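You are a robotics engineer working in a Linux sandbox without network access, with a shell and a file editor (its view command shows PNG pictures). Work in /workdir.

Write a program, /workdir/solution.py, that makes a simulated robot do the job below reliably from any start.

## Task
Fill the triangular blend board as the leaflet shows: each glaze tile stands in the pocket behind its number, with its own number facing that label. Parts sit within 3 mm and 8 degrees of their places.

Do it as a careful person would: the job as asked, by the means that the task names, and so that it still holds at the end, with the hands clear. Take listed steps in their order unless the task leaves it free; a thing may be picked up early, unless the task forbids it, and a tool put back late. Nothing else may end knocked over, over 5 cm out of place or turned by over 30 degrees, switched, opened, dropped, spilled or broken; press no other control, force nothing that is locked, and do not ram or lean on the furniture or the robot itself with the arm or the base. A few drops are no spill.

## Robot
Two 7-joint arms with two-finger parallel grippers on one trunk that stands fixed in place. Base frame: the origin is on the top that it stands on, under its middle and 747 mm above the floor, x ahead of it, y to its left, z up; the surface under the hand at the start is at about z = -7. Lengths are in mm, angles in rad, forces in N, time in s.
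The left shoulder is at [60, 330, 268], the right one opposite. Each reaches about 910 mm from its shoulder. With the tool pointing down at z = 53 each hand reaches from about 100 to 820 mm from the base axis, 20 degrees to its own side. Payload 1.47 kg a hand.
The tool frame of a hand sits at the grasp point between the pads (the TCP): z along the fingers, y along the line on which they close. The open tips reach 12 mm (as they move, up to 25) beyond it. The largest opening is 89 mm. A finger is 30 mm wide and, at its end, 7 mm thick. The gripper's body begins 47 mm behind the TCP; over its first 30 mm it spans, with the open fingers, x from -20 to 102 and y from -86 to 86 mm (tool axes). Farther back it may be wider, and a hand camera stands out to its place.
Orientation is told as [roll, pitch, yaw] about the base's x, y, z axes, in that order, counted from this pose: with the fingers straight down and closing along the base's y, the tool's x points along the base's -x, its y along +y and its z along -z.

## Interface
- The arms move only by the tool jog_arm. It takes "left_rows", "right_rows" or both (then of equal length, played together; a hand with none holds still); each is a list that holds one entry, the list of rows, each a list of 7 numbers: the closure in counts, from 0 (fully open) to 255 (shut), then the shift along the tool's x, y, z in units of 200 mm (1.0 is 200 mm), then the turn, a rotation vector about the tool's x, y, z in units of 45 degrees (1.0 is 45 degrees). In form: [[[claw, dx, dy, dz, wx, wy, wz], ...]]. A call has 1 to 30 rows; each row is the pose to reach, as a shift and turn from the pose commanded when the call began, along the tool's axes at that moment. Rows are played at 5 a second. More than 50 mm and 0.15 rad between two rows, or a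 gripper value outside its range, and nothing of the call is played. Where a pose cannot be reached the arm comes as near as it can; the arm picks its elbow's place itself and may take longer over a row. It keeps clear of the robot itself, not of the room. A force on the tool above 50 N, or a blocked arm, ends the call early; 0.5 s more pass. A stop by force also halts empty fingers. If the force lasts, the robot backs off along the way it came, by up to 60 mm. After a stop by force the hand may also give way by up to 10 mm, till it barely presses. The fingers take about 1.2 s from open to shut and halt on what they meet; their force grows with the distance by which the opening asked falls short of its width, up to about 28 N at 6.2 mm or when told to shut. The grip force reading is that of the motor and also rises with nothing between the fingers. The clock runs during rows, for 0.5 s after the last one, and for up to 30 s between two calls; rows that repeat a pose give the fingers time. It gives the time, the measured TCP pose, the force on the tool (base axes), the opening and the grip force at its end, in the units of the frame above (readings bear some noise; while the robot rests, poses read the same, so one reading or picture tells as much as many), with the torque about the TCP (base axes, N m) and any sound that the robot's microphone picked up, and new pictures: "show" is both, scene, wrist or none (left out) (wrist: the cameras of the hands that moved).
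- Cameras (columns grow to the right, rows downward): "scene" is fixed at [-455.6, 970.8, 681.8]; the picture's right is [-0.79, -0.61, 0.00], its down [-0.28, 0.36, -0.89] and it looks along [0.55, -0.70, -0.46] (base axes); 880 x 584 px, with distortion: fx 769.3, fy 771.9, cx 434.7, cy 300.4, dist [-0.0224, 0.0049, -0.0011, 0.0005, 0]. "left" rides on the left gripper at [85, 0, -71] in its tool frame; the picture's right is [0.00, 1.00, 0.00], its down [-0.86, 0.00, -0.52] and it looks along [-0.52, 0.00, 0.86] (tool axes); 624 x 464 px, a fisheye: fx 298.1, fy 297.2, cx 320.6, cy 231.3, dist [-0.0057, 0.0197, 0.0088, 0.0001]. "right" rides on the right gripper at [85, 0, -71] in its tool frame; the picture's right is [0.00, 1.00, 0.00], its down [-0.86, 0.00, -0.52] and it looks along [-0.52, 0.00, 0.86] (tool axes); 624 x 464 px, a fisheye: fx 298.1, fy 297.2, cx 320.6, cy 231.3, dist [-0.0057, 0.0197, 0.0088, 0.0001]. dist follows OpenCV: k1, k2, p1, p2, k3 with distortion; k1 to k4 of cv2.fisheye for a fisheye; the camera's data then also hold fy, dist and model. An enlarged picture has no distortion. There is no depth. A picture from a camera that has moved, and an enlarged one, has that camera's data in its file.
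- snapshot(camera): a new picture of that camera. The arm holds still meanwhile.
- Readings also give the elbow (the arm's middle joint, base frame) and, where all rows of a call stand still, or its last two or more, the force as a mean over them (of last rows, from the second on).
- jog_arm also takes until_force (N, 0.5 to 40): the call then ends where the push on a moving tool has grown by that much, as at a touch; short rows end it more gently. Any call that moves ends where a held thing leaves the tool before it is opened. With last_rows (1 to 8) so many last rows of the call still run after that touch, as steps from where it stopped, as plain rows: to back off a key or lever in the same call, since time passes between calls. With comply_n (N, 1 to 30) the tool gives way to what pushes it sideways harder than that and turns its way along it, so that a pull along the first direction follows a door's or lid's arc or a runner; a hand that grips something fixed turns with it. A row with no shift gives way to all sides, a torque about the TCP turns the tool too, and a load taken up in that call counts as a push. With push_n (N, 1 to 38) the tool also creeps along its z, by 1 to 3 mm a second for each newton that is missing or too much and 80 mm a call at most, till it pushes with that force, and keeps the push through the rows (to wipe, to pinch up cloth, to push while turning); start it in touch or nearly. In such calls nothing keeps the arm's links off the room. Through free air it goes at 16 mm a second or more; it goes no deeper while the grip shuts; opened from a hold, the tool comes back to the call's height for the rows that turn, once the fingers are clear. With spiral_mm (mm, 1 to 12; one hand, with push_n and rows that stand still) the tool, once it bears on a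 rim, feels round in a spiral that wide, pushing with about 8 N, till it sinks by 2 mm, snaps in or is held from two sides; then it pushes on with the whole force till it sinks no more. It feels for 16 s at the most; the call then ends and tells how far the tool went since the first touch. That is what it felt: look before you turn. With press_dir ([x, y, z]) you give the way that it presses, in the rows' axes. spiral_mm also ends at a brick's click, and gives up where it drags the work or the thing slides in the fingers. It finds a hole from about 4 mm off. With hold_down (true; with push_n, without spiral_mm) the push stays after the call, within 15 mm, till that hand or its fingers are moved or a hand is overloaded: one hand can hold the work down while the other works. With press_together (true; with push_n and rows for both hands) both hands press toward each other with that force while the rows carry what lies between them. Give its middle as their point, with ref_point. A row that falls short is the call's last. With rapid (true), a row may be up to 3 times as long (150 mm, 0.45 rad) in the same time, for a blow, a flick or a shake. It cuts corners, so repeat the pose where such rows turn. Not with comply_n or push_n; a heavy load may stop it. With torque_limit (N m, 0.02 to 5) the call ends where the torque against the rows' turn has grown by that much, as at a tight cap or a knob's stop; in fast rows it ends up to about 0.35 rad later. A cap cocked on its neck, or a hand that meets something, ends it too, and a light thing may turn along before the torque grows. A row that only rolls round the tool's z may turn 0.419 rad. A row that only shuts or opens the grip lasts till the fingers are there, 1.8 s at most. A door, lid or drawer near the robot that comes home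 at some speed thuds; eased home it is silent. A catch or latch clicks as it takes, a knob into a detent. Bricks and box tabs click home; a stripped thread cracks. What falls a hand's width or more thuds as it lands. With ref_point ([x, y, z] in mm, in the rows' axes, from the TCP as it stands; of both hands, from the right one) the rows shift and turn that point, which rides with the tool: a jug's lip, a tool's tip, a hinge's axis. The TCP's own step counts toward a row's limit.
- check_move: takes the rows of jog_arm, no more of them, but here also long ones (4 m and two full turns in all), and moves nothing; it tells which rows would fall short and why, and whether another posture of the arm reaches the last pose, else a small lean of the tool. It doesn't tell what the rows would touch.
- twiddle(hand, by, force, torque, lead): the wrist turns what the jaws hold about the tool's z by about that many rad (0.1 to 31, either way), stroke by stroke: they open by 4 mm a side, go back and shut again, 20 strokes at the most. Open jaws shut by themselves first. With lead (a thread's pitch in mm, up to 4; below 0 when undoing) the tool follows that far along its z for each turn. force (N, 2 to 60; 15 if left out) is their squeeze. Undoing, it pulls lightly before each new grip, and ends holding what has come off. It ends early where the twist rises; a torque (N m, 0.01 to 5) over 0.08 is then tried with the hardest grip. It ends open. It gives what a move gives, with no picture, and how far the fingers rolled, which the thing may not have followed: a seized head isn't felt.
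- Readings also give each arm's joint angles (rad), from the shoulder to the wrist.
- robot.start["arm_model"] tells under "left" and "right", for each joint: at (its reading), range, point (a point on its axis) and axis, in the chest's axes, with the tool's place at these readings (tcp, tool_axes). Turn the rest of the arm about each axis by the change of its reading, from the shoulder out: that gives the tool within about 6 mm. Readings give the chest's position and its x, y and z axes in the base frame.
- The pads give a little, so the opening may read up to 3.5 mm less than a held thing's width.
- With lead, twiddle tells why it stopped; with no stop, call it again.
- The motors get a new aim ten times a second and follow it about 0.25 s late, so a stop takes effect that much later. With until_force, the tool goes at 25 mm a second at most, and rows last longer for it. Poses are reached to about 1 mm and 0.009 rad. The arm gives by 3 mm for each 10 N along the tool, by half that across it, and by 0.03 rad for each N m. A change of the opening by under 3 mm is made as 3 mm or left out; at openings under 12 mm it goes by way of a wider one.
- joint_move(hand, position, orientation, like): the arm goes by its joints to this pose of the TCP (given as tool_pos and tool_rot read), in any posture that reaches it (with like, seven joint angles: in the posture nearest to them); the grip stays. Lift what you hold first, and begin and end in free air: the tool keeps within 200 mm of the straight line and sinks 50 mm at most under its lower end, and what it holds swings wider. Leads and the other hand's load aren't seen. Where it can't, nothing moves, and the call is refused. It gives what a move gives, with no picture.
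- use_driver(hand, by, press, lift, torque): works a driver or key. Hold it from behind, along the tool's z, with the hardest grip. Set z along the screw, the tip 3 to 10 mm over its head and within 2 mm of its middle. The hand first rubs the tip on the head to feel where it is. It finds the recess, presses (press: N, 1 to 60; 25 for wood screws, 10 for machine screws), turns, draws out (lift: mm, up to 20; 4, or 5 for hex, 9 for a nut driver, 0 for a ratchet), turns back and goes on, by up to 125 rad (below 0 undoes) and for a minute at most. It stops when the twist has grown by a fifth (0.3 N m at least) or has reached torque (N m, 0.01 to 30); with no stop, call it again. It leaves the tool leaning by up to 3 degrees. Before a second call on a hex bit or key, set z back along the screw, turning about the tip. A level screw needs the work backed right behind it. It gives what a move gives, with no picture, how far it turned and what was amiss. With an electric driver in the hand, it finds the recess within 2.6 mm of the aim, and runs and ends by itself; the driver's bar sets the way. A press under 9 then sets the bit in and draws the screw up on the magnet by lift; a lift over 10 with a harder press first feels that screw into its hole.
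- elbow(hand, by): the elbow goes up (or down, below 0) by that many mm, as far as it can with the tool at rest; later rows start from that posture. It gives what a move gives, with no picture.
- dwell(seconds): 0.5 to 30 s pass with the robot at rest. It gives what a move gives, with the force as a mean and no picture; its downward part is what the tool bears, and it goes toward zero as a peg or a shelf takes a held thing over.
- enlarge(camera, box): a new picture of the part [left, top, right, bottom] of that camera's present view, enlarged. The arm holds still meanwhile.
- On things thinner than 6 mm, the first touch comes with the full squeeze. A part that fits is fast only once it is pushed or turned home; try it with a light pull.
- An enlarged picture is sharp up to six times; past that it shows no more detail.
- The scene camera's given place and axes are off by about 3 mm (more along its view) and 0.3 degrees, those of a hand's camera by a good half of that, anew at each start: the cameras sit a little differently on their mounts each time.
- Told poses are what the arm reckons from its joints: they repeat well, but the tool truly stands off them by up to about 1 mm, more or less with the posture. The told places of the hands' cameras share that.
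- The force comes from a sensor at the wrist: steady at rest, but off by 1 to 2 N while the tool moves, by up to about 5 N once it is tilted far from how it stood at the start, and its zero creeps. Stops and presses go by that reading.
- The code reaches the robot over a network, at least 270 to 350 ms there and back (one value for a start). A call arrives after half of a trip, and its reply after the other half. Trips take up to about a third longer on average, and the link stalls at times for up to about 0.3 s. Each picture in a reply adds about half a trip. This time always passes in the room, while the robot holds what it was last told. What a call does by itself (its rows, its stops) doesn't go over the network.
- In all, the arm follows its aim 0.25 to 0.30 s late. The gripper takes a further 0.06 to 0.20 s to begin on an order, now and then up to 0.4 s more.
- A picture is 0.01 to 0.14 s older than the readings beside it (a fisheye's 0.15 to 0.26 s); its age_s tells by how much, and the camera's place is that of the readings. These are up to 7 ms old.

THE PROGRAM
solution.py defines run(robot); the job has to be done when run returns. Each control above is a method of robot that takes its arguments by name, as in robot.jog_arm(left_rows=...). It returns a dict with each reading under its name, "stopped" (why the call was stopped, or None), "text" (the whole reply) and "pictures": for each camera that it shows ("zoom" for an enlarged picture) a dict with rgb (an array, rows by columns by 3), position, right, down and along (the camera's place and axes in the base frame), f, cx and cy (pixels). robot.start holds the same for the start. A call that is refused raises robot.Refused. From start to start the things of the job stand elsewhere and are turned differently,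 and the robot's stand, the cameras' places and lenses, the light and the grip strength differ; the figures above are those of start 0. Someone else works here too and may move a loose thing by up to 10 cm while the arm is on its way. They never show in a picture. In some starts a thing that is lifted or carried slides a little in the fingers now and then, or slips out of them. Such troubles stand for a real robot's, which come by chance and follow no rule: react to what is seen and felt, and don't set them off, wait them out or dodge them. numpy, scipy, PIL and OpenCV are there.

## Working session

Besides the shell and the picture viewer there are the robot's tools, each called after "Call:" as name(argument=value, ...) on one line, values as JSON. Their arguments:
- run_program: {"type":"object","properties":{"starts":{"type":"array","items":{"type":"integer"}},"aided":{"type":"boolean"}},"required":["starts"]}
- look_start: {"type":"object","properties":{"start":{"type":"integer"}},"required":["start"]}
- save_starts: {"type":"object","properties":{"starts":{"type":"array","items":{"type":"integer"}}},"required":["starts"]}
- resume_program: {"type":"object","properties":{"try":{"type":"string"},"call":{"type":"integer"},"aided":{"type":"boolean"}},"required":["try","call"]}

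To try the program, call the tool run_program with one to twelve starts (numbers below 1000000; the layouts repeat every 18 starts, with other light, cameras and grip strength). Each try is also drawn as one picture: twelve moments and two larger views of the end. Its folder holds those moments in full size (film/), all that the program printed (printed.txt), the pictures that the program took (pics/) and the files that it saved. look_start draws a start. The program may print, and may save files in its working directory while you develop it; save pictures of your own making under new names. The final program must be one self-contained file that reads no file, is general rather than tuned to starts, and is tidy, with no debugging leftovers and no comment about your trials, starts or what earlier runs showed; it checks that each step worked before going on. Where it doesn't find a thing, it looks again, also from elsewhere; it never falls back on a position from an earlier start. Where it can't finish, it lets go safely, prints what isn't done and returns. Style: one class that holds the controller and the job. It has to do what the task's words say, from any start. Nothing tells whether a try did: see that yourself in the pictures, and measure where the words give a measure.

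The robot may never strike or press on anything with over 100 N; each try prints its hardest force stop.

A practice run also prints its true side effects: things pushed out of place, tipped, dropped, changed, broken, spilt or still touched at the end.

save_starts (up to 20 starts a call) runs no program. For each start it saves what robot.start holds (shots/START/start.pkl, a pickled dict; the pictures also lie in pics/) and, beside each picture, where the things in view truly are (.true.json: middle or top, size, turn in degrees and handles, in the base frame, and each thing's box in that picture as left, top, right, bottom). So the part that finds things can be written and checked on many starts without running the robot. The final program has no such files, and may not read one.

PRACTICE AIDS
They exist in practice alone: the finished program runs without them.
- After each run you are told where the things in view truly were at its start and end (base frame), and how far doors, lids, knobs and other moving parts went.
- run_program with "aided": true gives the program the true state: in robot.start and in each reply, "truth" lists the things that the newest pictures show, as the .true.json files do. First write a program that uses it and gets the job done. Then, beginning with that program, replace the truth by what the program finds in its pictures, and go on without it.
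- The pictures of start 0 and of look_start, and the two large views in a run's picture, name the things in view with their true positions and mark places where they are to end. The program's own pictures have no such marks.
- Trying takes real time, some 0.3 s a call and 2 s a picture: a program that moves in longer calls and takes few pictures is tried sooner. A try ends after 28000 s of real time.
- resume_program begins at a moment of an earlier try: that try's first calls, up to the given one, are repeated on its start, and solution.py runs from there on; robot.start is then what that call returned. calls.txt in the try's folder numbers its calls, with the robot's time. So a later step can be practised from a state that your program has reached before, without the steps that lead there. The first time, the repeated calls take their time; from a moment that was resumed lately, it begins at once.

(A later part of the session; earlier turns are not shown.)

```bash
cd /workdir && cat src/20_arms.py src/30_motion.py src/40_camera.py
```

```text
    # ---------------------------------------------------------------- arm model

    def build_arm(self, hand):
        """Refers the told arm model to zero joint angles and the base frame."""
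        told = self.robot.start["arm_model"][hand]
        chest = np.array(self.robot.start["chest position"])
        axes = np.array(told["axis"])
        arm = Record(points=np.array(told["point"]) + chest, limits=np.array(told["range"]), tool=np.eye(4),
                     axes=axes / np.linalg.norm(axes, axis=1, keepdims=True), side=HANDS[hand])
        arm.tool[:3, :3] = Rotation.from_matrix(np.transpose(told["tool_axes"])).as_matrix()
        arm.tool[:3, 3] = told["tcp"] + chest
        zero = self.link_frames(arm, -np.array([told["at"]]))[0]
        arm.points = np.array([self.apply(frame, point) for frame, point in zip(zero, arm.points)])
        arm.axes = np.einsum("jab,jb->ja", zero[:7, :3, :3], arm.axes)
        arm.tool, arm.shoulder = zero[7] @ arm.tool, arm.points[0]
        strings = [self.beads(*capsule[1:]) for capsule in LINKS]
        arm.owner = np.concatenate([[capsule[0]] * len(string) for capsule, string in zip(LINKS, strings)])
        arm.spheres = np.vstack(strings) * [1, arm.side, 1, 1] + np.r_[arm.shoulder, 0]
        return arm

    @staticmethod
    def link_frames(arm, angles):
        """How far each link is displaced from the arm's reference posture, for rows of joint angles."""
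        frames = np.tile(np.eye(4), (len(angles), 8, 1, 1))
        for j, (point, axis) in enumerate(zip(arm.points, arm.axes)):
            turn = np.tile(np.eye(4), (len(angles), 1, 1))
            turn[:, :3, :3] = Rotation.from_rotvec(angles[:, j, None] * axis).as_matrix()
            turn[:, :3, 3] = point - turn[:, :3, :3] @ point
            frames[:, j + 1] = frames[:, j] @ turn
        return frames

    def postures(self, hand, poses):
        """Elbow-up joint angles for tool poses, and whether each is reached well within the joint ranges."""
        arm, poses = self.arms[hand], np.asarray(poses)
        wrist = poses[:, :3, 3] - 247 * poses[:, :3, 2] - arm.shoulder
        bearing = np.arctan2(wrist[:, 1], wrist[:, 0])
        heading = np.arctan2(-poses[:, 0, 1], poses[:, 1, 1])
        angles = np.tile([0.0, 0.0, 0.0, 2.0, 0.0, 1.1, 0.0], (len(poses), 1))
        angles[:, 0], angles[:, 6] = arm.side * bearing, arm.side * (bearing - heading) - np.pi
        for _ in range(18):
            frames = self.link_frames(arm, angles)
            tool = frames[:, 7] @ arm.tool
            turn = Rotation.from_matrix(poses[:, :3, :3] @ tool[:, :3, :3].transpose(0, 2, 1)).as_rotvec()
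            error = np.c_[(poses[:, :3, 3] - tool[:, :3, 3]) / 300, turn]
            if np.abs(error).max() < 1e-3:
                break
            axes = np.einsum("njab,jb->nja", frames[:, :7, :3, :3], arm.axes)
            points = np.einsum("njab,jb->nja", frames[:, :7, :3, :3], arm.points) + frames[:, :7, :3, 3]
            jacobian = np.concatenate([np.cross(axes, tool[:, None, :3, 3] - points) / 300, axes], axis=2)
            jacobian[:, 2] = 0
            normal = jacobian @ jacobian.transpose(0, 2, 1) + 0.003 * np.eye(7)
            step = np.linalg.solve(normal, jacobian @ error[:, :, None])[:, :, 0]
            angles += step / np.maximum(1, 2 * np.abs(step).max(axis=1, keepdims=True))
        angles[:, 6] = self.wrap(angles[:, 6])
        inside = ((angles > arm.limits[:, 0] + 0.06) & (angles < arm.limits[:, 1] - 0.06)).all(axis=1)
        return angles, inside & (np.abs(error).max(axis=1) < 5e-3) & (angles[:, 3] > 0.6)

    @staticmethod
    def finger_reach(opening):
        """How far the finger tips stand out beyond the tool point."""
        return 25 - 13 * (opening / FULL_OPENING) ** 2

    def hand_spheres(self, opening):
        """Fingers, knuckles, body and camera as spheres in the tool frame."""
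        half, reach = opening / 2, self.finger_reach(opening)
        side = [(x, half + 4, reach - z, 4.5) for x in (-11, 0, 11) for z in (4, 13)]
        side += [(x, half + 6, reach - z, 7) for x in (-8, 8) for z in (24, 36)]
        side += [(0, half + 16, reach - 50, 14), (0, 52 + half / 3, -55, 18), (0, 18, -83, 37), (0, 12, -120, 38)]
        side = np.array(side)
        return np.vstack([side, side * [1, -1, 1, 1], [(85, 0, -77, 21), (62, 0, -100, 13)]])

    def body(self, hand, angles, opening):
        """The spheres of an arm and its hand for rows of joint angles, and the link that owns each."""
        arm = self.arms[hand]
        grip = self.hand_spheres(opening)
        spheres = np.vstack([arm.spheres, np.c_[self.apply(arm.tool, grip[:, :3]), grip[:, 3]]])
        owner = np.r_[arm.owner, [7] * len(grip)]
        frames = self.link_frames(arm, np.atleast_2d(angles))[:, owner]
        centres = np.einsum("nsab,sb->nsa", frames[..., :3, :3], spheres[:, :3]) + frames[..., :3, 3]
        return centres, spheres[:, 3], owner

    @staticmethod
    def sphere_gap(a, a_radii, b, b_radii):
        square = (a ** 2).sum(-1)[..., None] + (b ** 2).sum(-1)[..., None, :] - 2 * a @ np.swapaxes(b, -1, -2)
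        return (np.sqrt(np.maximum(square, 0)) - a_radii[:, None] - b_radii).min(axis=(-1, -2))

    def clearance(self, hand, poses, opening, ignore=None):
        """For tool poses: how far the arm stays from the robot, and how far the hand from the things."""
        angles, reached = self.postures(hand, poses)
        centres, radii, owner = self.body(hand, angles, opening)
        other = self.other(hand)
        (fixed,), fixed_radii, _ = self.body(other, self.parking_angles[other], FULL_OPENING)
        fixed, fixed_radii = np.vstack([fixed, self.trunk[:, :3]]), np.r_[fixed_radii + 20, self.trunk[:, 3]]
        far, near, moving = owner >= 5, owner <= 2, owner >= 2
        robot = np.min([self.sphere_gap(centres[:, far], radii[far], centres[:, near], radii[near] + 11),
                        self.sphere_gap(centres[:, moving], radii[moving], fixed, fixed_radii),
                        80 * (self.arms[hand].limits[6, 1] - np.abs(angles[:, 6])),
                        *(2 * (np.hypot(*(poses[:, :2, 3] - arm.shoulder[:2]).T) - FOOT_GUARD)
                          for arm in self.arms.values())], axis=0)
        things = (self.distance_to_things(centres[:, far], ignore) - radii[far]).min(axis=1)
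        return np.where(reached, robot, -100.0), things

    @staticmethod
    def other(hand):
        return "left" if hand == "right" else "right"

    def parking_pose(self, hand):
        arm = self.arms[hand]
        bearing = -2.2 * arm.side
        x, y = arm.shoulder[:2] + 450 * np.array([np.cos(bearing), np.sin(bearing)])
        return self.pose(x, y, HIGH_UP, bearing + np.pi) @ TOOL_DOWN

    # ---------------------------------------------------------------- motion

    def tool(self, hand):
        roll, pitch, yaw = self.readings[hand + "_tool_rot"]
        return self.pose(*self.readings[hand + "_tool_pos"], yaw, pitch, roll) @ TOOL_DOWN

    def rows(self, hand, poses):
        """Tool poses as rows for the hand as it stands."""
        steps = np.linalg.inv(self.tool(hand)) @ np.asarray(poses)
        turns = Rotation.from_matrix(steps[:, :3, :3]).as_rotvec()
        for before, turn in zip(turns, turns[1:]):
            long_way = turn * (1 - 2 * np.pi / max(np.linalg.norm(turn), 1e-9))
            if np.linalg.norm(long_way - before) < np.linalg.norm(turn - before):
                turn[:] = long_way
        claw = np.full(len(steps), round(255 * (1 - self.opening[hand] / FULL_OPENING)))
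        return {hand + "_rows": [np.c_[claw, steps[:, :3, 3] / 200, turns / (np.pi / 4)].tolist()]}

    def line(self, start, goal, step=40.0):
        """Poses on the straight way from start to goal, close enough together to be rows."""
        distance, angle = self.gap(start, goal)
        shares = np.linspace(0, 1, int(max(distance / step, angle / 0.13)) + 2)[1:, None]
        turn = Rotation.from_matrix(start[:3, :3].T @ goal[:3, :3]).as_rotvec()
        poses = np.tile(np.eye(4), (len(shares), 1, 1))
        poses[:, :3, :3] = start[:3, :3] @ Rotation.from_rotvec(shares * turn).as_matrix()
        poses[:, :3, 3] = start[:3, 3] + shares * (goal[:3, 3] - start[:3, 3])
        return list(poses)

    def follow(self, hand, path, step=40.0, **options):
        """Moves the hand through poses; False if the robot stopped it on the way."""
        path = list(path)
        while path:
            poses, last = [], self.tool(hand)
            while path and len(poses) < 30 and self.gap(self.tool(hand), last)[1] < 2.7:
                last = self.line(last, path[0], step)[0]
                poses.append(last)
                if np.allclose(last, path[0], atol=1e-6):
                    path.pop(0)
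            self.readings = self.robot.jog_arm(**self.rows(hand, poses), **options)
            if self.readings["stopped"] or self.gap(self.tool(hand), poses[-1])[0] > 15:
                return False
        return True

    def in_reach(self, hand, path):
        """Asks the robot whether the hand can follow the path from where it is."""
        picks = np.unique(np.linspace(0, len(path) - 1, min(len(path), 30)).round().astype(int))
        try:
            return "fall short" not in self.robot.check_move(**self.rows(hand, [path[i] for i in picks]))["text"]
        except self.robot.Refused:
            return False

    def set_opening(self, hand, opening):
        self.opening[hand] = opening
        self.follow(hand, [self.tool(hand)])

    def route(self, hand, start, wrist_angle, goal, height):
        """A path that rises to the height, swings round the shoulder the way the wrist can turn, and sinks."""
        arm = self.arms[hand]
        ends = []
        for pose, joint in ((start, wrist_angle), (goal, self.postures(hand, [goal])[0][0, 6])):
            wrist = (pose[:3, 3] - 247 * pose[:3, 2] - arm.shoulder)[:2]
            heading = np.arctan2(-pose[0, 1], pose[1, 1])
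            twist = arm.side * (np.arctan2(wrist[1], wrist[0]) - heading) - np.pi
            ends.append([*wrist, max(pose[2, 3], height), joint + self.wrap(twist - joint),
                         np.arctan2(pose[2, 0], -pose[2, 2])])
        (a, b), shares = np.array(ends), np.linspace(0, 1, 121)
        radii, bearings = np.hypot([a[0], b[0]], [a[1], b[1]]), np.arctan2([a[1], b[1]], [a[0], b[0]])
        swing = min(1.0, max(abs(b[3] - a[3]), 2 * abs(bearings[1] - bearings[0])) / 1.5)
        across = []
        for share in shares:
            x, y, z, twist, lean = a + share * (b - a)
            middle = swing * min(1.0, 4 * share, 4 - 4 * share)
            radius = max(np.hypot(x, y), radii.min() + middle * max(0.0, 270 - radii.min()))
            bearing = np.arctan2(y, x) if np.ptp(bearings) < 2 else bearings[0] + share * np.diff(bearings)[0]
            lean -= middle * (lean - np.clip(lean, -0.1, 0.3))
            pose = self.pose(0, 0, z, bearing - arm.side * (twist + np.pi), lean) @ TOOL_DOWN
            wrist = arm.shoulder[:2] + radius * np.array([np.cos(bearing), np.sin(bearing)])
            pose[:2, 3] = wrist + 247 * pose[:2, 2]
            across.append(pose)
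        path = self.line(start, across[0])
        for pose, following in zip(across[1:], across[2:]):
            distance, angle = self.gap(path[-1], following)
            if distance > 40 or angle > 0.13:
                path.append(pose)
        return path + [across[-1]] + self.line(across[-1], goal)

    def clear_route(self, hand, goal):
        """A route to the goal that passes the leaflet and that the arm can follow as it stands; or None."""
        spheres = self.hand_spheres(self.opening[hand])
        for height in self.safe_height() + np.array([0, 80, 180]):
            path = self.route(hand, self.tool(hand), self.readings[hand + "_joint angles"][6], goal, height)
            room = [(self.leaflet_distance(self.apply(pose, spheres[:, :3])) - spheres[:, 3]).min() for pose in path]
            if min(room) >= min(12, room[0] - 2, room[-1] - 2) and self.in_reach(hand, path):
                return path
        return None

    def travel(self, hand, goal):
        """Takes the hand over the tiles to the goal, if need be by a detour; False if it does not get there."""
        path = self.clear_route(hand, goal)
        for detour in (self.home_pose(hand), self.raised(goal, HIGH_UP - goal[2, 3])):
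            if path is None:
                self.note("detour", hand, goal[:3, 3])
                self.rise(hand, HIGH_UP)
                if self.tool(hand)[2, 3] > self.safe_height() + 40 and self.swing(hand, detour):
                    path = self.clear_route(hand, goal)
        return path is not None and self.follow(hand, path) and self.gap(self.tool(hand), goal)[0] < 5

    def settle(self, hand, goal):
        """Goes to a goal nearby from a little aside, since the joints stick in very short moves."""
        return self.follow(hand, [self.pose(2.5, 2.5, 2) @ goal] * 2 + [goal], step=20)

    def rise(self, hand, height):
        """Lifts the hand straight up to the height, or as far as the arm lets it."""
        start = self.tool(hand)
        for share in (1, 0.6, 0.3):
            goal = self.raised(start, share * (height - start[2, 3]))
            if height - start[2, 3] < 3 or self.in_reach(hand, self.line(start, goal)):
                return height - start[2, 3] < 3 or self.follow(hand, [goal])
        return False

    def raise_elbow(self, hand):
        """Brings the arm back to the elbow-up posture that the plans assume."""
        if abs(self.readings[hand + "_joint angles"][2]) > 0.3:
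            try:
                self.readings = self.robot.elbow(hand=hand, by=200)
            except self.robot.Refused:
                pass

    def park(self, hand):
        self.rise(hand, self.safe_height())
        self.travel(hand, self.home_pose(hand))
        if not (self.swing(hand, self.parking_pose(hand)) or self.travel(hand, self.parking_pose(hand))):
            raise self.GiveUp(f"the {hand} arm cannot be moved out of the way")

    def use(self, hand):
        """Lets this hand work, with the other one parked."""
        if self.working != hand:
            if self.working:
                self.park(self.working)
            self.working = hand
            self.swing(hand, self.home_pose(hand))

    def safe_height(self):
        """The tool height at which a held tile passes over the tiles on the board."""
        return self.table + (BOARD_HEIGHT + 2 * TILE_HEIGHT) * self.scale + 8

    def swing(self, hand, goal):
        """Goes by the joints into the elbow-up posture at a goal high above the table."""
        angles, _ = self.postures(hand, [goal])
        orientation = Rotation.from_matrix((goal @ TOOL_DOWN)[:3, :3]).as_euler("xyz")
        try:
            self.readings = self.robot.joint_move(hand=hand, position=goal[:3, 3].tolist(),
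                                                  orientation=orientation.tolist(), like=angles[0].tolist())
        except self.robot.Refused:
            return False
        return not self.readings["stopped"]

    def home_pose(self, hand):
        return self.survey_pose(hand, 0.0, 330, HIGH_UP)

    def survey_pose(self, hand, bearing, radius, height):
        arm = self.arms[hand]
        x, y = arm.shoulder[:2] + radius * np.array([np.cos(bearing), arm.side * np.sin(bearing)])
        return self.pose(x, y, height, arm.side * (bearing + np.pi / 2), 0.3) @ TOOL_DOWN

    # ---------------------------------------------------------------- cameras

    def as_view(self, hand, picture):
        """A picture of a hand camera with its pose, and the state of that hand."""
        pose = np.eye(4)
        pose[:3, :3] = Rotation.from_matrix(np.c_[picture["right"], picture["down"], picture["along"]]).as_matrix()
        pose[:3, 3] = picture["position"]
        return Record(hand=hand, told=pose, pose=pose @ self.mounts[hand], tool=self.tool(hand), rgb=picture["rgb"],
                      tones=cv2.GaussianBlur(16 * np.sqrt(picture["rgb"], dtype=np.float32), (0, 0), 0.7),
                      centre=np.array([picture["cx"], picture["cy"]]),
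                      focal=np.array([picture["f"], picture.get("fy", picture["f"])]),
                      fisheye=picture["dist"] if picture.get("model") == "fisheye" else None,
                      opening=self.readings[hand + "_gripper_width"])

    @staticmethod
    def project(view, points):
        local = (np.asarray(points, float) - view.pose[:3, 3]) @ view.pose[:3, :3]
        if view.fisheye is None:
            return view.centre + view.focal * local[..., :2] / np.maximum(local[..., 2:], 1.0)
        across = np.linalg.norm(local[..., :2], axis=-1, keepdims=True) + 1e-9
        angle = np.minimum(np.arctan2(across, local[..., 2:]), 1.5)
        bent = angle * np.polyval([*view.fisheye[::-1], 1], angle ** 2)
        return view.centre + view.focal * local[..., :2] * bent / across

    @staticmethod
    def sample(image, pixels):
        """Interpolated image values at pixels of any shape."""
        flat = np.asarray(pixels, np.float32).reshape(-1, 2)
        padded = np.resize(flat, (len(flat) // 1024 + 1, 1024, 2))
        values = cv2.remap(image, padded, None, cv2.INTER_LINEAR, borderMode=cv2.BORDER_REPLICATE)
        return values.reshape(-1, *image.shape[2:])[:len(flat)].reshape(*np.shape(pixels)[:-1], *image.shape[2:])

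    def wide_view(self, hand):
        self.readings = self.robot.snapshot(camera=hand)
        return self.as_view(hand, self.readings["pictures"][hand])

    def close_view(self, hand, points):
        """An enlarged picture of the region that holds the points."""
        lens = self.lenses[hand]
        pixels = self.project(lens, self.apply(np.linalg.inv(self.tool(hand)), points))
        size = np.array(lens.rgb.shape[1::-1])
        half = np.clip(np.ptp(pixels, axis=0).max() / 2, 52, size.min() / 2)
        middle = np.clip((pixels.min(axis=0) + pixels.max(axis=0)) / 2, half, size - half)
        box = np.r_[middle - half, middle + half].round().astype(int).tolist()
        self.readings = self.robot.enlarge(camera=hand, box=box)
        return self.as_view(hand, self.readings["pictures"]["zoom"])

    def viewing_pose(self, hand, target, azimuth, elevation, distance, aside):
        """The tool pose whose camera sees the target from that direction, turned aside by an angle."""
        eye = target + distance * np.r_[np.cos(elevation) * np.array([np.cos(azimuth), np.sin(azimuth)]),
                                        np.sin(elevation)]
        ahead = np.arctan2(np.sin(elevation), np.cos(elevation) * np.cos(aside))
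        pose = self.pose(yaw=azimuth + np.pi + aside, pitch=ahead - 1.15) @ TOOL_DOWN
        pose[:3, 3] = eye - pose[:3, :3] @ self.lenses[hand].pose[:3, 3]
        return pose

    def look_at(self, hand, points, angles, screens=()):
        """Takes the hand to the first of the viewing angles that it can take and that shows all the points."""
        poses = np.array([self.viewing_pose(hand, np.mean(points, axis=0), *each) for each in angles])
        lens, tries = self.lenses[hand], 0
        for group in np.array_split(poses, 1 + len(poses) // 40):
            robot, things = self.clearance(hand, group, self.opening[hand])
            for pose in group[(robot > 15) & (things > 25)]:
                view = Record(**{**vars(lens), "pose": pose @ lens.pose, "tool": pose, "opening": self.opening[hand]})
                if self.in_sight(view, points, screens, border=20).all():
                    self.use(hand)
                    if self.travel(hand, pose):
                        return True
                    tries += 1
                    if tries == 3:
                        return False
        return False
```

```bash
cd /workdir && cat src/50_tracking.py src/55_board.py src/58_reading.py
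```

```text
    # ---------------------------------------------------------------- fitting models to pictures

    @staticmethod
    def shifted(step):
        """The pose for a shift and a rotation vector, or the poses for rows of them."""
        pose = np.tile(np.eye(4), (*step.shape[:-1], 1, 1))
        pose[..., :3, :3], pose[..., :3, 3] = Rotation.from_rotvec(step[..., 3:]).as_matrix(), step[..., :3]
        return pose

    @staticmethod
    def edge(start, end, count, light=0):
        """Samples (point, direction, light) along an edge; light is 1 where its left side is the whiter one."""
        way = np.subtract(end, start)
        points = start + np.linspace(0.12, 0.88, count)[:, None] * way
        return np.c_[points, np.tile(np.r_[way / np.linalg.norm(way), light], (count, 1))]

    def frame_edges(self, rectangle, z, count, light=0):
        left, near, right, far = rectangle
        corners = np.array([(left, near, z), (right, near, z), (right, far, z), (left, far, z)])
        return np.vstack([self.edge(a, b, count, light) for a, b in zip(corners, np.roll(corners, -1, axis=0))])

    @staticmethod
    def behind_box(eye, points, middle, half):
        """Whether the way from the eye to each point passes through an upright box."""
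        way = points - eye
        way = np.where(np.abs(way) < 1e-9, 1e-9, way)
        low, high = (np.subtract(middle, half) - eye) / way, (np.add(middle, half) - eye) / way
        entry, leaving = np.minimum(low, high).max(axis=-1), np.maximum(low, high).min(axis=-1)
        return (entry < leaving) & (entry < 1) & (leaving > 0)

    def in_sight(self, view, points, screens=(), border=4):
        """Whether points are in the picture, and neither behind the robot nor behind tiles at the given poses."""
        pixels = self.project(view, points)
        eye, local = view.pose[:3, 3], self.apply(np.linalg.inv(view.tool), points)
        seen = ((pixels > border) & (pixels < np.array(view.rgb.shape[1::-1]) - border)).all(axis=-1)
        seen &= (points - eye) @ view.pose[:3, 2] > 0.5 * np.linalg.norm(points - eye, axis=-1)
        lens, half = self.apply(np.linalg.inv(view.tool), eye), view.opening / 2
        reach = self.finger_reach(view.opening) + 1
        seen &= ~self.behind_box(lens, local, (0, 0, -100), (42, 90, 54))
        for side in (-1, 1):
            seen &= ~self.behind_box(lens, local, (0, side * (half + 7), reach - 35), (17, 8, 35))
            seen &= ~self.behind_box(lens, local, (0, side * (half + 24), reach - 62), (19, 24, 26))
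        for middle, size in ROBOT_FEET:
            seen &= ~self.behind_box(eye, points, middle, size)
        for pose in screens:
            back = np.linalg.inv(pose)
            lens, local = self.apply(back, eye) / self.scale, self.apply(back, points) / self.scale
            for middle, size, _ in TILE_PARTS:
                seen &= ~self.behind_box(lens, local, middle, np.add(size, 1.5))
        return seen

    def board_edges(self, view, pose, screens=(), rims=True):
        """The edges of the labels and the empty pockets' rims that the view shows."""
        label, rim = self.frame_edges(NUMBER_FIELD, LABEL_THICKNESS, 4, light=1), self.frame_edges(POCKET_RIM, 0, 5)
        edges = np.vstack([(np.vstack([label, rim]) if rims and number not in self.seated else label)
                           + np.r_[pocket, 0, 0, 0, 0] for number, pocket in enumerate(POCKETS, start=1)])
        edges[:, :3] *= self.scale
        screens = [*screens, *(self.pocket(number, pose) for number in self.seated)]
        return edges[self.in_sight(view, self.apply(pose, edges[:, :3]), screens)]

    @staticmethod
    def tile_ridges(spacing):
        """Samples along those edges of a tile that can be part of its outline."""
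        rows = []
        for part, (middle, half, radius) in enumerate(TILE_PARTS):
            for axis, a, b in itertools.product(range(3), (-1, 1), (-1, 1)):
                along, corner = np.eye(3)[axis], np.roll([0, a, b], axis)
                if axis == 2 or part == 0 or (part == 2 and corner[2] > 0):
                    count = int(np.ceil(2 * half[axis] / spacing))
                    for share in (2 * np.arange(count) + 1) / count - 1:
                        point = middle + (corner + 0.9 * share * along) * np.subtract(half, radius)
                        rows.append(np.r_[point, along, corner, radius, part])
        rows = np.array(rows)
        return Record(point=rows[:, :3], along=rows[:, 3:6], corner=rows[:, 6:9], radius=rows[:, 9:10], part=rows[:, 10])

    def tile_outlines(self, eyes, ridges):
        """For eyes in a tile's frame: points on its ridges, the way out of the outline, and which are on it."""
        eyes = eyes[:, None] / self.scale
        out = np.cross(ridges.along, ridges.point - eyes)
        out *= np.sign((out * ridges.corner).sum(axis=2, keepdims=True)) / np.linalg.norm(out, axis=2, keepdims=True)
        points = ridges.point + ridges.radius * out
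        shown = (out * ridges.corner).min(axis=2) >= 0
        for part, (middle, half, _) in enumerate(TILE_PARTS):
            shown &= (ridges.part == part) | ~self.behind_box(eyes, points, middle, np.add(half, 0.3))
        return points * self.scale, out, shown

    def tile_edges(self, view, pose, screens=(), on_table=True):
        """What the view shows of a tile's outline and glaze line; on the table, the outside is the whiter side."""
        eye = self.apply(np.linalg.inv(pose), view.pose[:3, 3])
        (points,), (out,), (shown,) = self.tile_outlines(eye[None], self.fine_ridges)
        along = np.cross(points - eye, out)
        edges = np.c_[points, along / np.linalg.norm(along, axis=1, keepdims=True), np.full(len(out), on_table)][shown]
        line, eye = self.frame_edges(*GLAZE_LINE, 6), eye / self.scale
        facing = np.cross(eye - line[:, :3], line[:, 3:6])[:, 2] > 0.25 * np.linalg.norm(eye)
        line = line[facing & ~self.behind_box(eye, line[:, :3], *TILE_PARTS[0][:2])]
        edges = np.vstack([edges, np.c_[line[:, :3] * self.scale, line[:, 3:]]])
        return edges[self.in_sight(view, self.apply(pose, edges[:, :3]), screens)]

    def outline_contrast(self, views, poses):
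        """For many tile poses: how sharply the pictures change across the outline that such a tile would have."""
        total, weights = np.zeros(len(poses)), np.zeros(len(poses))
        for view in views:
            weight = self.trust(view, self.middle(poses))
            for chunk in np.array_split(np.flatnonzero(weight), 1 + len(poses) // 2000) if weight.any() else ():
                turns, places = poses[chunk, :3, :3], poses[chunk, :3, 3]
                points, out, shown = self.tile_outlines(np.einsum("nab,na->nb", turns, view.pose[:3, 3] - places),
                                                        self.coarse_ridges)
                owner = np.nonzero(shown)[0]
                inside, outside = (self.sample(view.tones, self.project(view, places[owner] + np.einsum(
                    "nab,nb->na", turns[owner], (points + side * out)[shown]))) for side in (-2.2, 2.2))
                step = np.tanh(np.linalg.norm(outside - inside, axis=1) / 45)
                step *= np.where(outside.min(axis=1) > inside.min(axis=1), 1, 0.4)
                total[chunk] += weight[chunk] * np.bincount(owner, step, len(chunk)) / shown.sum(axis=1)
            weights += weight
        return total / np.maximum(weights, min(1.5, 0.4 * len(views)))

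    def trust(self, view, points):
        """How much a view counts for what is at the points."""
        distance = np.linalg.norm(points - view.pose[:3, 3], axis=-1)
        return self.in_sight(view, points, border=12) * np.clip((650 - distance) / 300, 0, 1)

    def edge_profiles(self, view, pose, edges, offsets):
        """The colour step across each edge at offsets (pixels), with the edges' pixels and normals."""
        pixels = self.project(view, self.apply(pose, edges[:, :3]))
        along = self.project(view, self.apply(pose, edges[:, :3] + 0.5 * edges[:, 3:6])) - pixels
        along /= np.linalg.norm(along, axis=1, keepdims=True) + 1e-9
        left = along[:, ::-1] * [1, -1]
        across = pixels[:, None] + offsets[:, None] * left[:, None]
        on_left, on_right = (sum(self.sample(view.tones, across + side * left[:, None] + slide * along[:, None])
                                 for slide in (-1.5, 0, 1.5)) / 3 for side in (1, -1))
        fitting = (edges[:, 6:] == 0) | (on_left.min(axis=2) > on_right.min(axis=2))
        return np.linalg.norm(on_left - on_right, axis=2) * fitting, pixels, left

    def fit(self, views, edges_of, pose, spread, reaches=(4, 3, 2, 1.2, 0.8, 0.6), prior=None):
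        """Moves a model onto the edges in the pictures, searching as far (mm) as the reaches say. Spread tells how
        far it may be off the prior, along and about its axes. Gives the pose and the share of edges that match."""
        prior, support = pose if prior is None else prior, 0.0
        for reach in reaches:
            slopes, misfits, sharp, total = [], [], 0, 0
            for view in views:
                edges = edges_of(view, pose)
                if len(edges) < 4:
                    continue
                points = self.apply(pose, edges[:, :3])
                size = np.linalg.norm(points - view.pose[:3, 3], axis=1) / view.focal[0]
                window = max(2.0, reach / size.mean())
                offsets = np.linspace(-window, window, 2 * int(np.clip(window, 4, 24)) + 1)
                steps, pixels, left = self.edge_profiles(view, pose, edges, offsets)
                peaks = (steps[:, 1:-1] > steps[:, :-2]) & (steps[:, 1:-1] >= steps[:, 2:]) & (steps[:, 1:-1] > 5)
                best = (peaks * steps[:, 1:-1] * np.exp(-(offsets[1:-1] / window) ** 2)).argmax(axis=1)
                before, peak, after = (steps[np.arange(len(best)), best + k] for k in range(3))
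                found = peaks.any(axis=1)
                bend = np.where(found, 2 * peak - before - after, 1.0)
                misfit = (offsets[best + 1] + (offsets[1] - offsets[0]) * (after - before) / (2 * bend)) * size
                nudges = np.diag([1e-2] * 3 + [1e-4] * 3)
                moved = [self.project(view, self.apply(pose @ self.shifted(n), edges[:, :3])) - pixels for n in nudges]
                slope = np.einsum("knc,nc->nk", moved, left) * size[:, None] / np.diag(nudges)
                noise = np.maximum(0.25 * reach, 0.5 * size)[found]
                slopes.append(slope[found] / noise[:, None])
                misfits.append(misfit[found] / noise)
                sharp, total = sharp + (np.abs(misfit) < 0.35 + 0.7 * size)[found].sum(), total + len(edges)
            if total < 12:
                return pose, 0.0
            slope, misfit, support = np.vstack(slopes), np.concatenate(misfits), sharp / total
            off = np.linalg.inv(pose) @ prior
            pull, stiffness = np.r_[off[:3, 3], Rotation.from_matrix(off[:3, :3]).as_rotvec()], np.power(spread, -2.0)
            step = np.zeros(6)
            for softness in (9, 3, 1, 1):
                weighted = slope.T / (1 + (misfit - slope @ step) ** 2 / softness) / 3
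                step = np.linalg.solve(weighted @ slope + np.diag(stiffness), weighted @ misfit + stiffness * pull)
            pose = pose @ self.shifted(step)
        return pose, support

    # ---------------------------------------------------------------- finding the board

    def label_points(self, field, spots):
        """Points given as shares of a field's width and depth, on each of the board's labels."""
        low, high = np.array(field[:2]), np.array(field[2:])
        spots = np.c_[low + np.array(spots) * (high - low), np.full(len(spots), LABEL_THICKNESS)]
        return (POCKETS[:, None] + spots) * self.scale

    def spot_board(self, view):
        """Searches a picture for the lattice of white labels; gives the board's pose as this view has it, or None."""
        cell, height = 2.0, self.table + BOARD_HEIGHT
        x, y = np.meshgrid(np.arange(0, 760, cell), np.arange(-700, 700, cell))
        ground = np.dstack([x, y, np.full_like(x, height)])
        white = np.log(self.sample(view.tones, self.project(view, ground))[..., 2] + 20)
        white = cv2.morphologyEx(white, cv2.MORPH_CLOSE, np.ones((3, 3)))
        lift = cv2.morphologyEx(white, cv2.MORPH_TOPHAT, cv2.getStructuringElement(cv2.MORPH_ELLIPSE, (13, 13)))
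        lift = cv2.GaussianBlur(np.minimum(lift, 0.4) * self.in_sight(view, ground), (0, 0), 2)
        blobs = ground[(lift == ndimage.maximum_filter(lift, 11)) & (lift > 0.15)][:, :2]
        labels = self.label_points(NUMBER_FIELD, [(0.5, 0.5)])[:, 0]
        best = (1.3, None)
        for yaw, size in itertools.product(np.arange(-0.8, 0.8, 0.025) - np.pi / 2, np.arange(0.88, 1.13, 0.04)):
            lattice = size * self.apply(self.pose(yaw=yaw), labels)[:, :2]
            origins = (blobs[:, None] - lattice[[4, 7, 8]]).reshape(-1, 2)
            if len(origins):
                scores = self.sample(lift, (origins[:, None] + lattice - ground[0, 0, :2]) / cell).sum(axis=1)
                if scores.max() > best[0]:
                    eye = view.pose[:3, 3]
                    best = scores.max(), self.pose(*eye + (np.r_[origins[scores.argmax()], height] - eye) / size, yaw)
        return None if best[1] is None else self.sight_board(view, best[1])

    def sight_board(self, view, pose, spread=(20, 20, 20, 0.005, 0.005, 0.05), screens=(), least=30):
        """The board's pose as this view has it, from a pose within some millimetres; None if it is not there."""
        stroke = 2 * int(1.5 * view.focal[0] / (view.pose[2, 3] - pose[2, 3])) + 1
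        blank = Record(**{**vars(view), "tones": cv2.morphologyEx(view.tones, cv2.MORPH_CLOSE, np.ones((stroke, stroke)))})
        rough, _ = self.fit([blank], partial(self.board_edges, screens=screens, rims=False), pose, spread, (7, 6, 4, 2, 1))
        pose, support = self.fit([view], partial(self.board_edges, screens=screens), rough, spread, (1, 0.6), pose)
        self.dbg = support
        return pose if support > 0.78 and len(self.board_edges(view, pose, screens, rims=False)) > least else None

    @staticmethod
    def agreeing(sightings):
        """The largest group of sightings (view, pose or None) that have the board in one place, whatever its size."""
        sightings = [(view, pose) for view, pose in sightings if pose is not None]
        if not sightings:
            return []
        eyes, places = np.transpose([(view.pose[:3, 3], pose[:3, 3]) for view, pose in sightings], (1, 0, 2))
        places = eyes + np.arange(0.85, 1.18, 0.005)[:, None, None] * (places - eyes)
        gaps = np.linalg.norm(places[:, None] - places[:, :, None], axis=-1).reshape(-1, len(sightings))
        return list(itertools.compress(sightings, gaps[np.minimum(gaps, 15).sum(axis=1).argmin()] < 15))

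    def calibrate(self, sightings):
        """Finds the board's pose and scale, and how each camera really sits, from pairs of view and seen pose."""
        labels = self.label_points(NUMBER_FIELD, [(0.5, 0.5)])[:, 0]
        seen = []
        for view, pose in sightings:
            shown = self.in_sight(view, self.apply(pose, labels))
            rays = self.apply(np.linalg.inv(view.pose) @ pose, labels[shown])
            seen.append((view, labels[shown] / self.scale, rays / np.linalg.norm(rays, axis=1, keepdims=True)))
        doubt = np.tile([1.3] * 3 + [0.0025] * 3, 2)
        sway = np.array([0.4] * 3 + [0.0008] * 3)

        def mounts(values):
            return {hand: self.shifted(step) for hand, step in zip(HANDS, (values[5:17] * doubt).reshape(2, 6))}

        def misfits(values):
            board, mount = self.pose(*values[:4]), mounts(values)
            for (view, points, rays), step in zip(seen, values[17:].reshape(-1, 6)):
                camera = view.told @ mount[view.hand] @ self.shifted(step * sway)
                local = self.apply(np.linalg.inv(camera) @ board, points * values[4])
                yield np.r_[np.cross(local, rays).ravel() / 0.3, step]

        guess = np.median([pose for _, pose in sightings], axis=0)
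        values = np.r_[guess[:3, 3], self.yaw_of(guess), self.scale, np.zeros(12 + 6 * len(seen))]
        values = least_squares(lambda values: np.concatenate([values[5:17], *misfits(values)]), values,
                               loss="soft_l1", f_scale=2, x_scale="jac", max_nfev=25).x
        self.note("strain", np.array([np.abs(part).max() for part in misfits(values)]).round())
        self.board, self.scale, self.mounts = self.pose(*values[:4]), values[4], mounts(values)
        self.table = values[2] - BOARD_HEIGHT * self.scale
        self.dbg = values

    def find_leaflet(self, views):
        """Sweeps a leaning sheet backward from the board's tip until the views agree on what is printed on it."""
        prints = [cv2.GaussianBlur(view.tones[..., 1], (0, 0), 2) - cv2.GaussianBlur(view.tones[..., 1], (0, 0), 8)
                  for view in views]
        across, up = np.meshgrid(np.arange(-420, 421, 6.0), np.arange(20, 170, 6.0))
        sheet = np.dstack([across, 0 * up, up])
        tip = self.board @ self.pose(0, BOARD_OUTLINE[:, 1].max() * self.scale, -BOARD_HEIGHT * self.scale)
        middle = self.apply(tip @ self.pose(y=40, roll=-LEAFLET_LEAN), sheet)
        shown = [(view, np.clip(marks, -10, 10), self.in_sight(view, middle, border=25))
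                 for view, marks in zip(views, prints)]
        shown = [each for each in shown if each[2].mean() > 0.1]
        trials = []
        for back, yaw in itertools.product(range(0, 130, 5), np.arange(-0.14, 0.15, 0.035)):
            pose = tip @ self.pose(y=back, yaw=yaw, roll=-LEAFLET_LEAN)
            points = self.apply(pose, sheet)
            marks = np.array([self.sample(image, self.project(view, points)) * seen for view, image, seen in shown])
            trials.append((pose, (marks.sum(axis=0) ** 2 - (marks ** 2).sum(axis=0)).mean(axis=0)))
        pose, agreement = max(trials, key=lambda trial: trial[1].mean())
        self.dbg = agreement, [round(float(t[1].mean()), 1) for t in sorted(trials, key=lambda t: -t[1].mean())[::40]]
        if len(shown) < 2 or agreement.mean() < 5:
            return Record(pose=tip @ self.pose(y=15, roll=-LEAFLET_LEAN), left=-420, right=420)
        printed = across[0, ndimage.uniform_filter1d(agreement, 5) > 0.25 * agreement.mean()]
        return Record(pose=pose, left=printed.min() - 35, right=printed.max() + 35)

    # ---------------------------------------------------------------- numbers and colours

    def patch(self, view, pose, half_width, half_height):
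        """What the view shows of a rectangle in a pose's x-y plane, as seen from straight above."""
        x, y = np.meshgrid(np.arange(-half_width, half_width, 0.25), np.arange(half_height, -half_height, -0.25))
        points = self.apply(pose, self.scale * np.dstack([x, y, 0 * x]))
        return self.sample(view.rgb, self.project(view, points)).astype(np.float32)

    def learn_labels(self, sightings):
        """Takes each number's shape and colour from the board's label, in the view that shows it best."""
        fields = self.label_points(NUMBER_FIELD, [(0.5, 0.5), (-0.28, 0.5), (-0.6, 0), (1, 1), (-0.6, 1), (1, 0)])
        for number, points in enumerate(fields, start=1):
            view, pose = max(sightings, key=lambda each: self.in_sight(each[0], self.apply(each[1], points)).all()
                             * np.ptp(self.project(each[0], self.apply(each[1], points)), axis=0).prod())
            digits = self.patch(view, pose @ self.pose(*points[0]), 9.5, 5.9)
            white = np.percentile(digits, 80, axis=(0, 1))
            digits = np.pad(np.minimum(digits / white, 1).mean(axis=2), 12, constant_values=1)
            self.figures[number] = [cv2.getRectSubPix(cv2.resize(digits, None, fx=size, fy=size), (64, 46),
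                                                      (np.array(digits.shape[::-1]) * size - 1) / 2)
                                    for size in (0.88, 0.94, 1.0, 1.06)]
            self.glazes[number] = np.median(self.patch(view, pose @ self.pose(*points[1]), 4, 4), axis=(0, 1)) / white

    def read_face(self, view, pose):
        """Reads the tile's face that is turned to the camera. Gives the pose that has this face as its front, and
        the number on it, or None if it shows none clearly."""
        eye = self.apply(np.linalg.inv(pose), view.pose[:3, 3]) - self.scale * TILE_NUMBER
        pose = pose @ self.pose(yaw=np.pi) if eye[1] > 0 else pose
        label = pose @ self.pose(*self.scale * TILE_NUMBER, roll=np.pi / 2)
        self.dbg = None
        corners = self.apply(label, [(-8, -6, 0), (8, -6, 0), (8, 6, 0), (-8, 6, 0)])
        if abs(eye[1]) < 0.2 * np.linalg.norm(eye) or not self.in_sight(view, corners).all():
            return pose, None
        face = self.patch(view, label, 9.5, 9.5).mean(axis=2)
        scores = sorted((max(cv2.matchTemplate(face, figure, cv2.TM_CCOEFF_NORMED).max() for figure in figures), number)
                        for number, figures in self.figures.items())
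        self.dbg = np.array([scores[-1][0], scores[-2][0]])
        return pose, scores[-1][1] if scores[-1][0] > max(0.75, scores[-2][0] + 0.04) else None

    def tints(self, view, points):
        """The colours that the view has at points, with the table around them taken as white."""
        x, y = np.meshgrid(*(middle + np.arange(-150, 151, 10.0) for middle in points.reshape(-1, 3).mean(axis=0)[:2]))
        around = np.dstack([x, y, np.full_like(x, self.table)])
        table = self.sample(view.rgb, self.project(view, around)).reshape(-1, 3)
        table = np.median(table[table.min(axis=1) >= np.percentile(table.min(axis=1), 65)], axis=0)
        return self.sample(view.rgb, self.project(view, points)) / (table + 1)

    def glaze_of(self, views, pose):
        """The colour of a tile's glaze."""
        slab = self.apply(pose, self.scale * SLAB_POINTS)
        colours = [sorted(self.tints(view, slab), key=np.min)[:8] for view in views if self.trust(view, slab).min() > 0.15]
        return np.median(colours, axis=(0, 1)) if colours else np.ones(3)

    @staticmethod
    def colour_gap(colours, glaze):
        """How unlike a glaze the colours are; hue counts most, since gloss and shade change the rest."""
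        axes = np.array([(1, -1, 0), (0.5, 0.5, -1), (0.33, 0.33, 0.33)]).T
        seen, wanted = np.log(colours + 0.1) @ axes, np.log(glaze + 0.1) @ axes
        strength = np.clip(seen[..., :2] @ wanted[:2] / (wanted[:2] @ wanted[:2] + 1e-6), 0.7, 1.3)
        hue = np.linalg.norm(seen[..., :2] - np.multiply.outer(strength, wanted[:2]), axis=-1)
        return np.hypot(hue / 0.06, (seen[..., 2] - wanted[2]) / 0.17)
```

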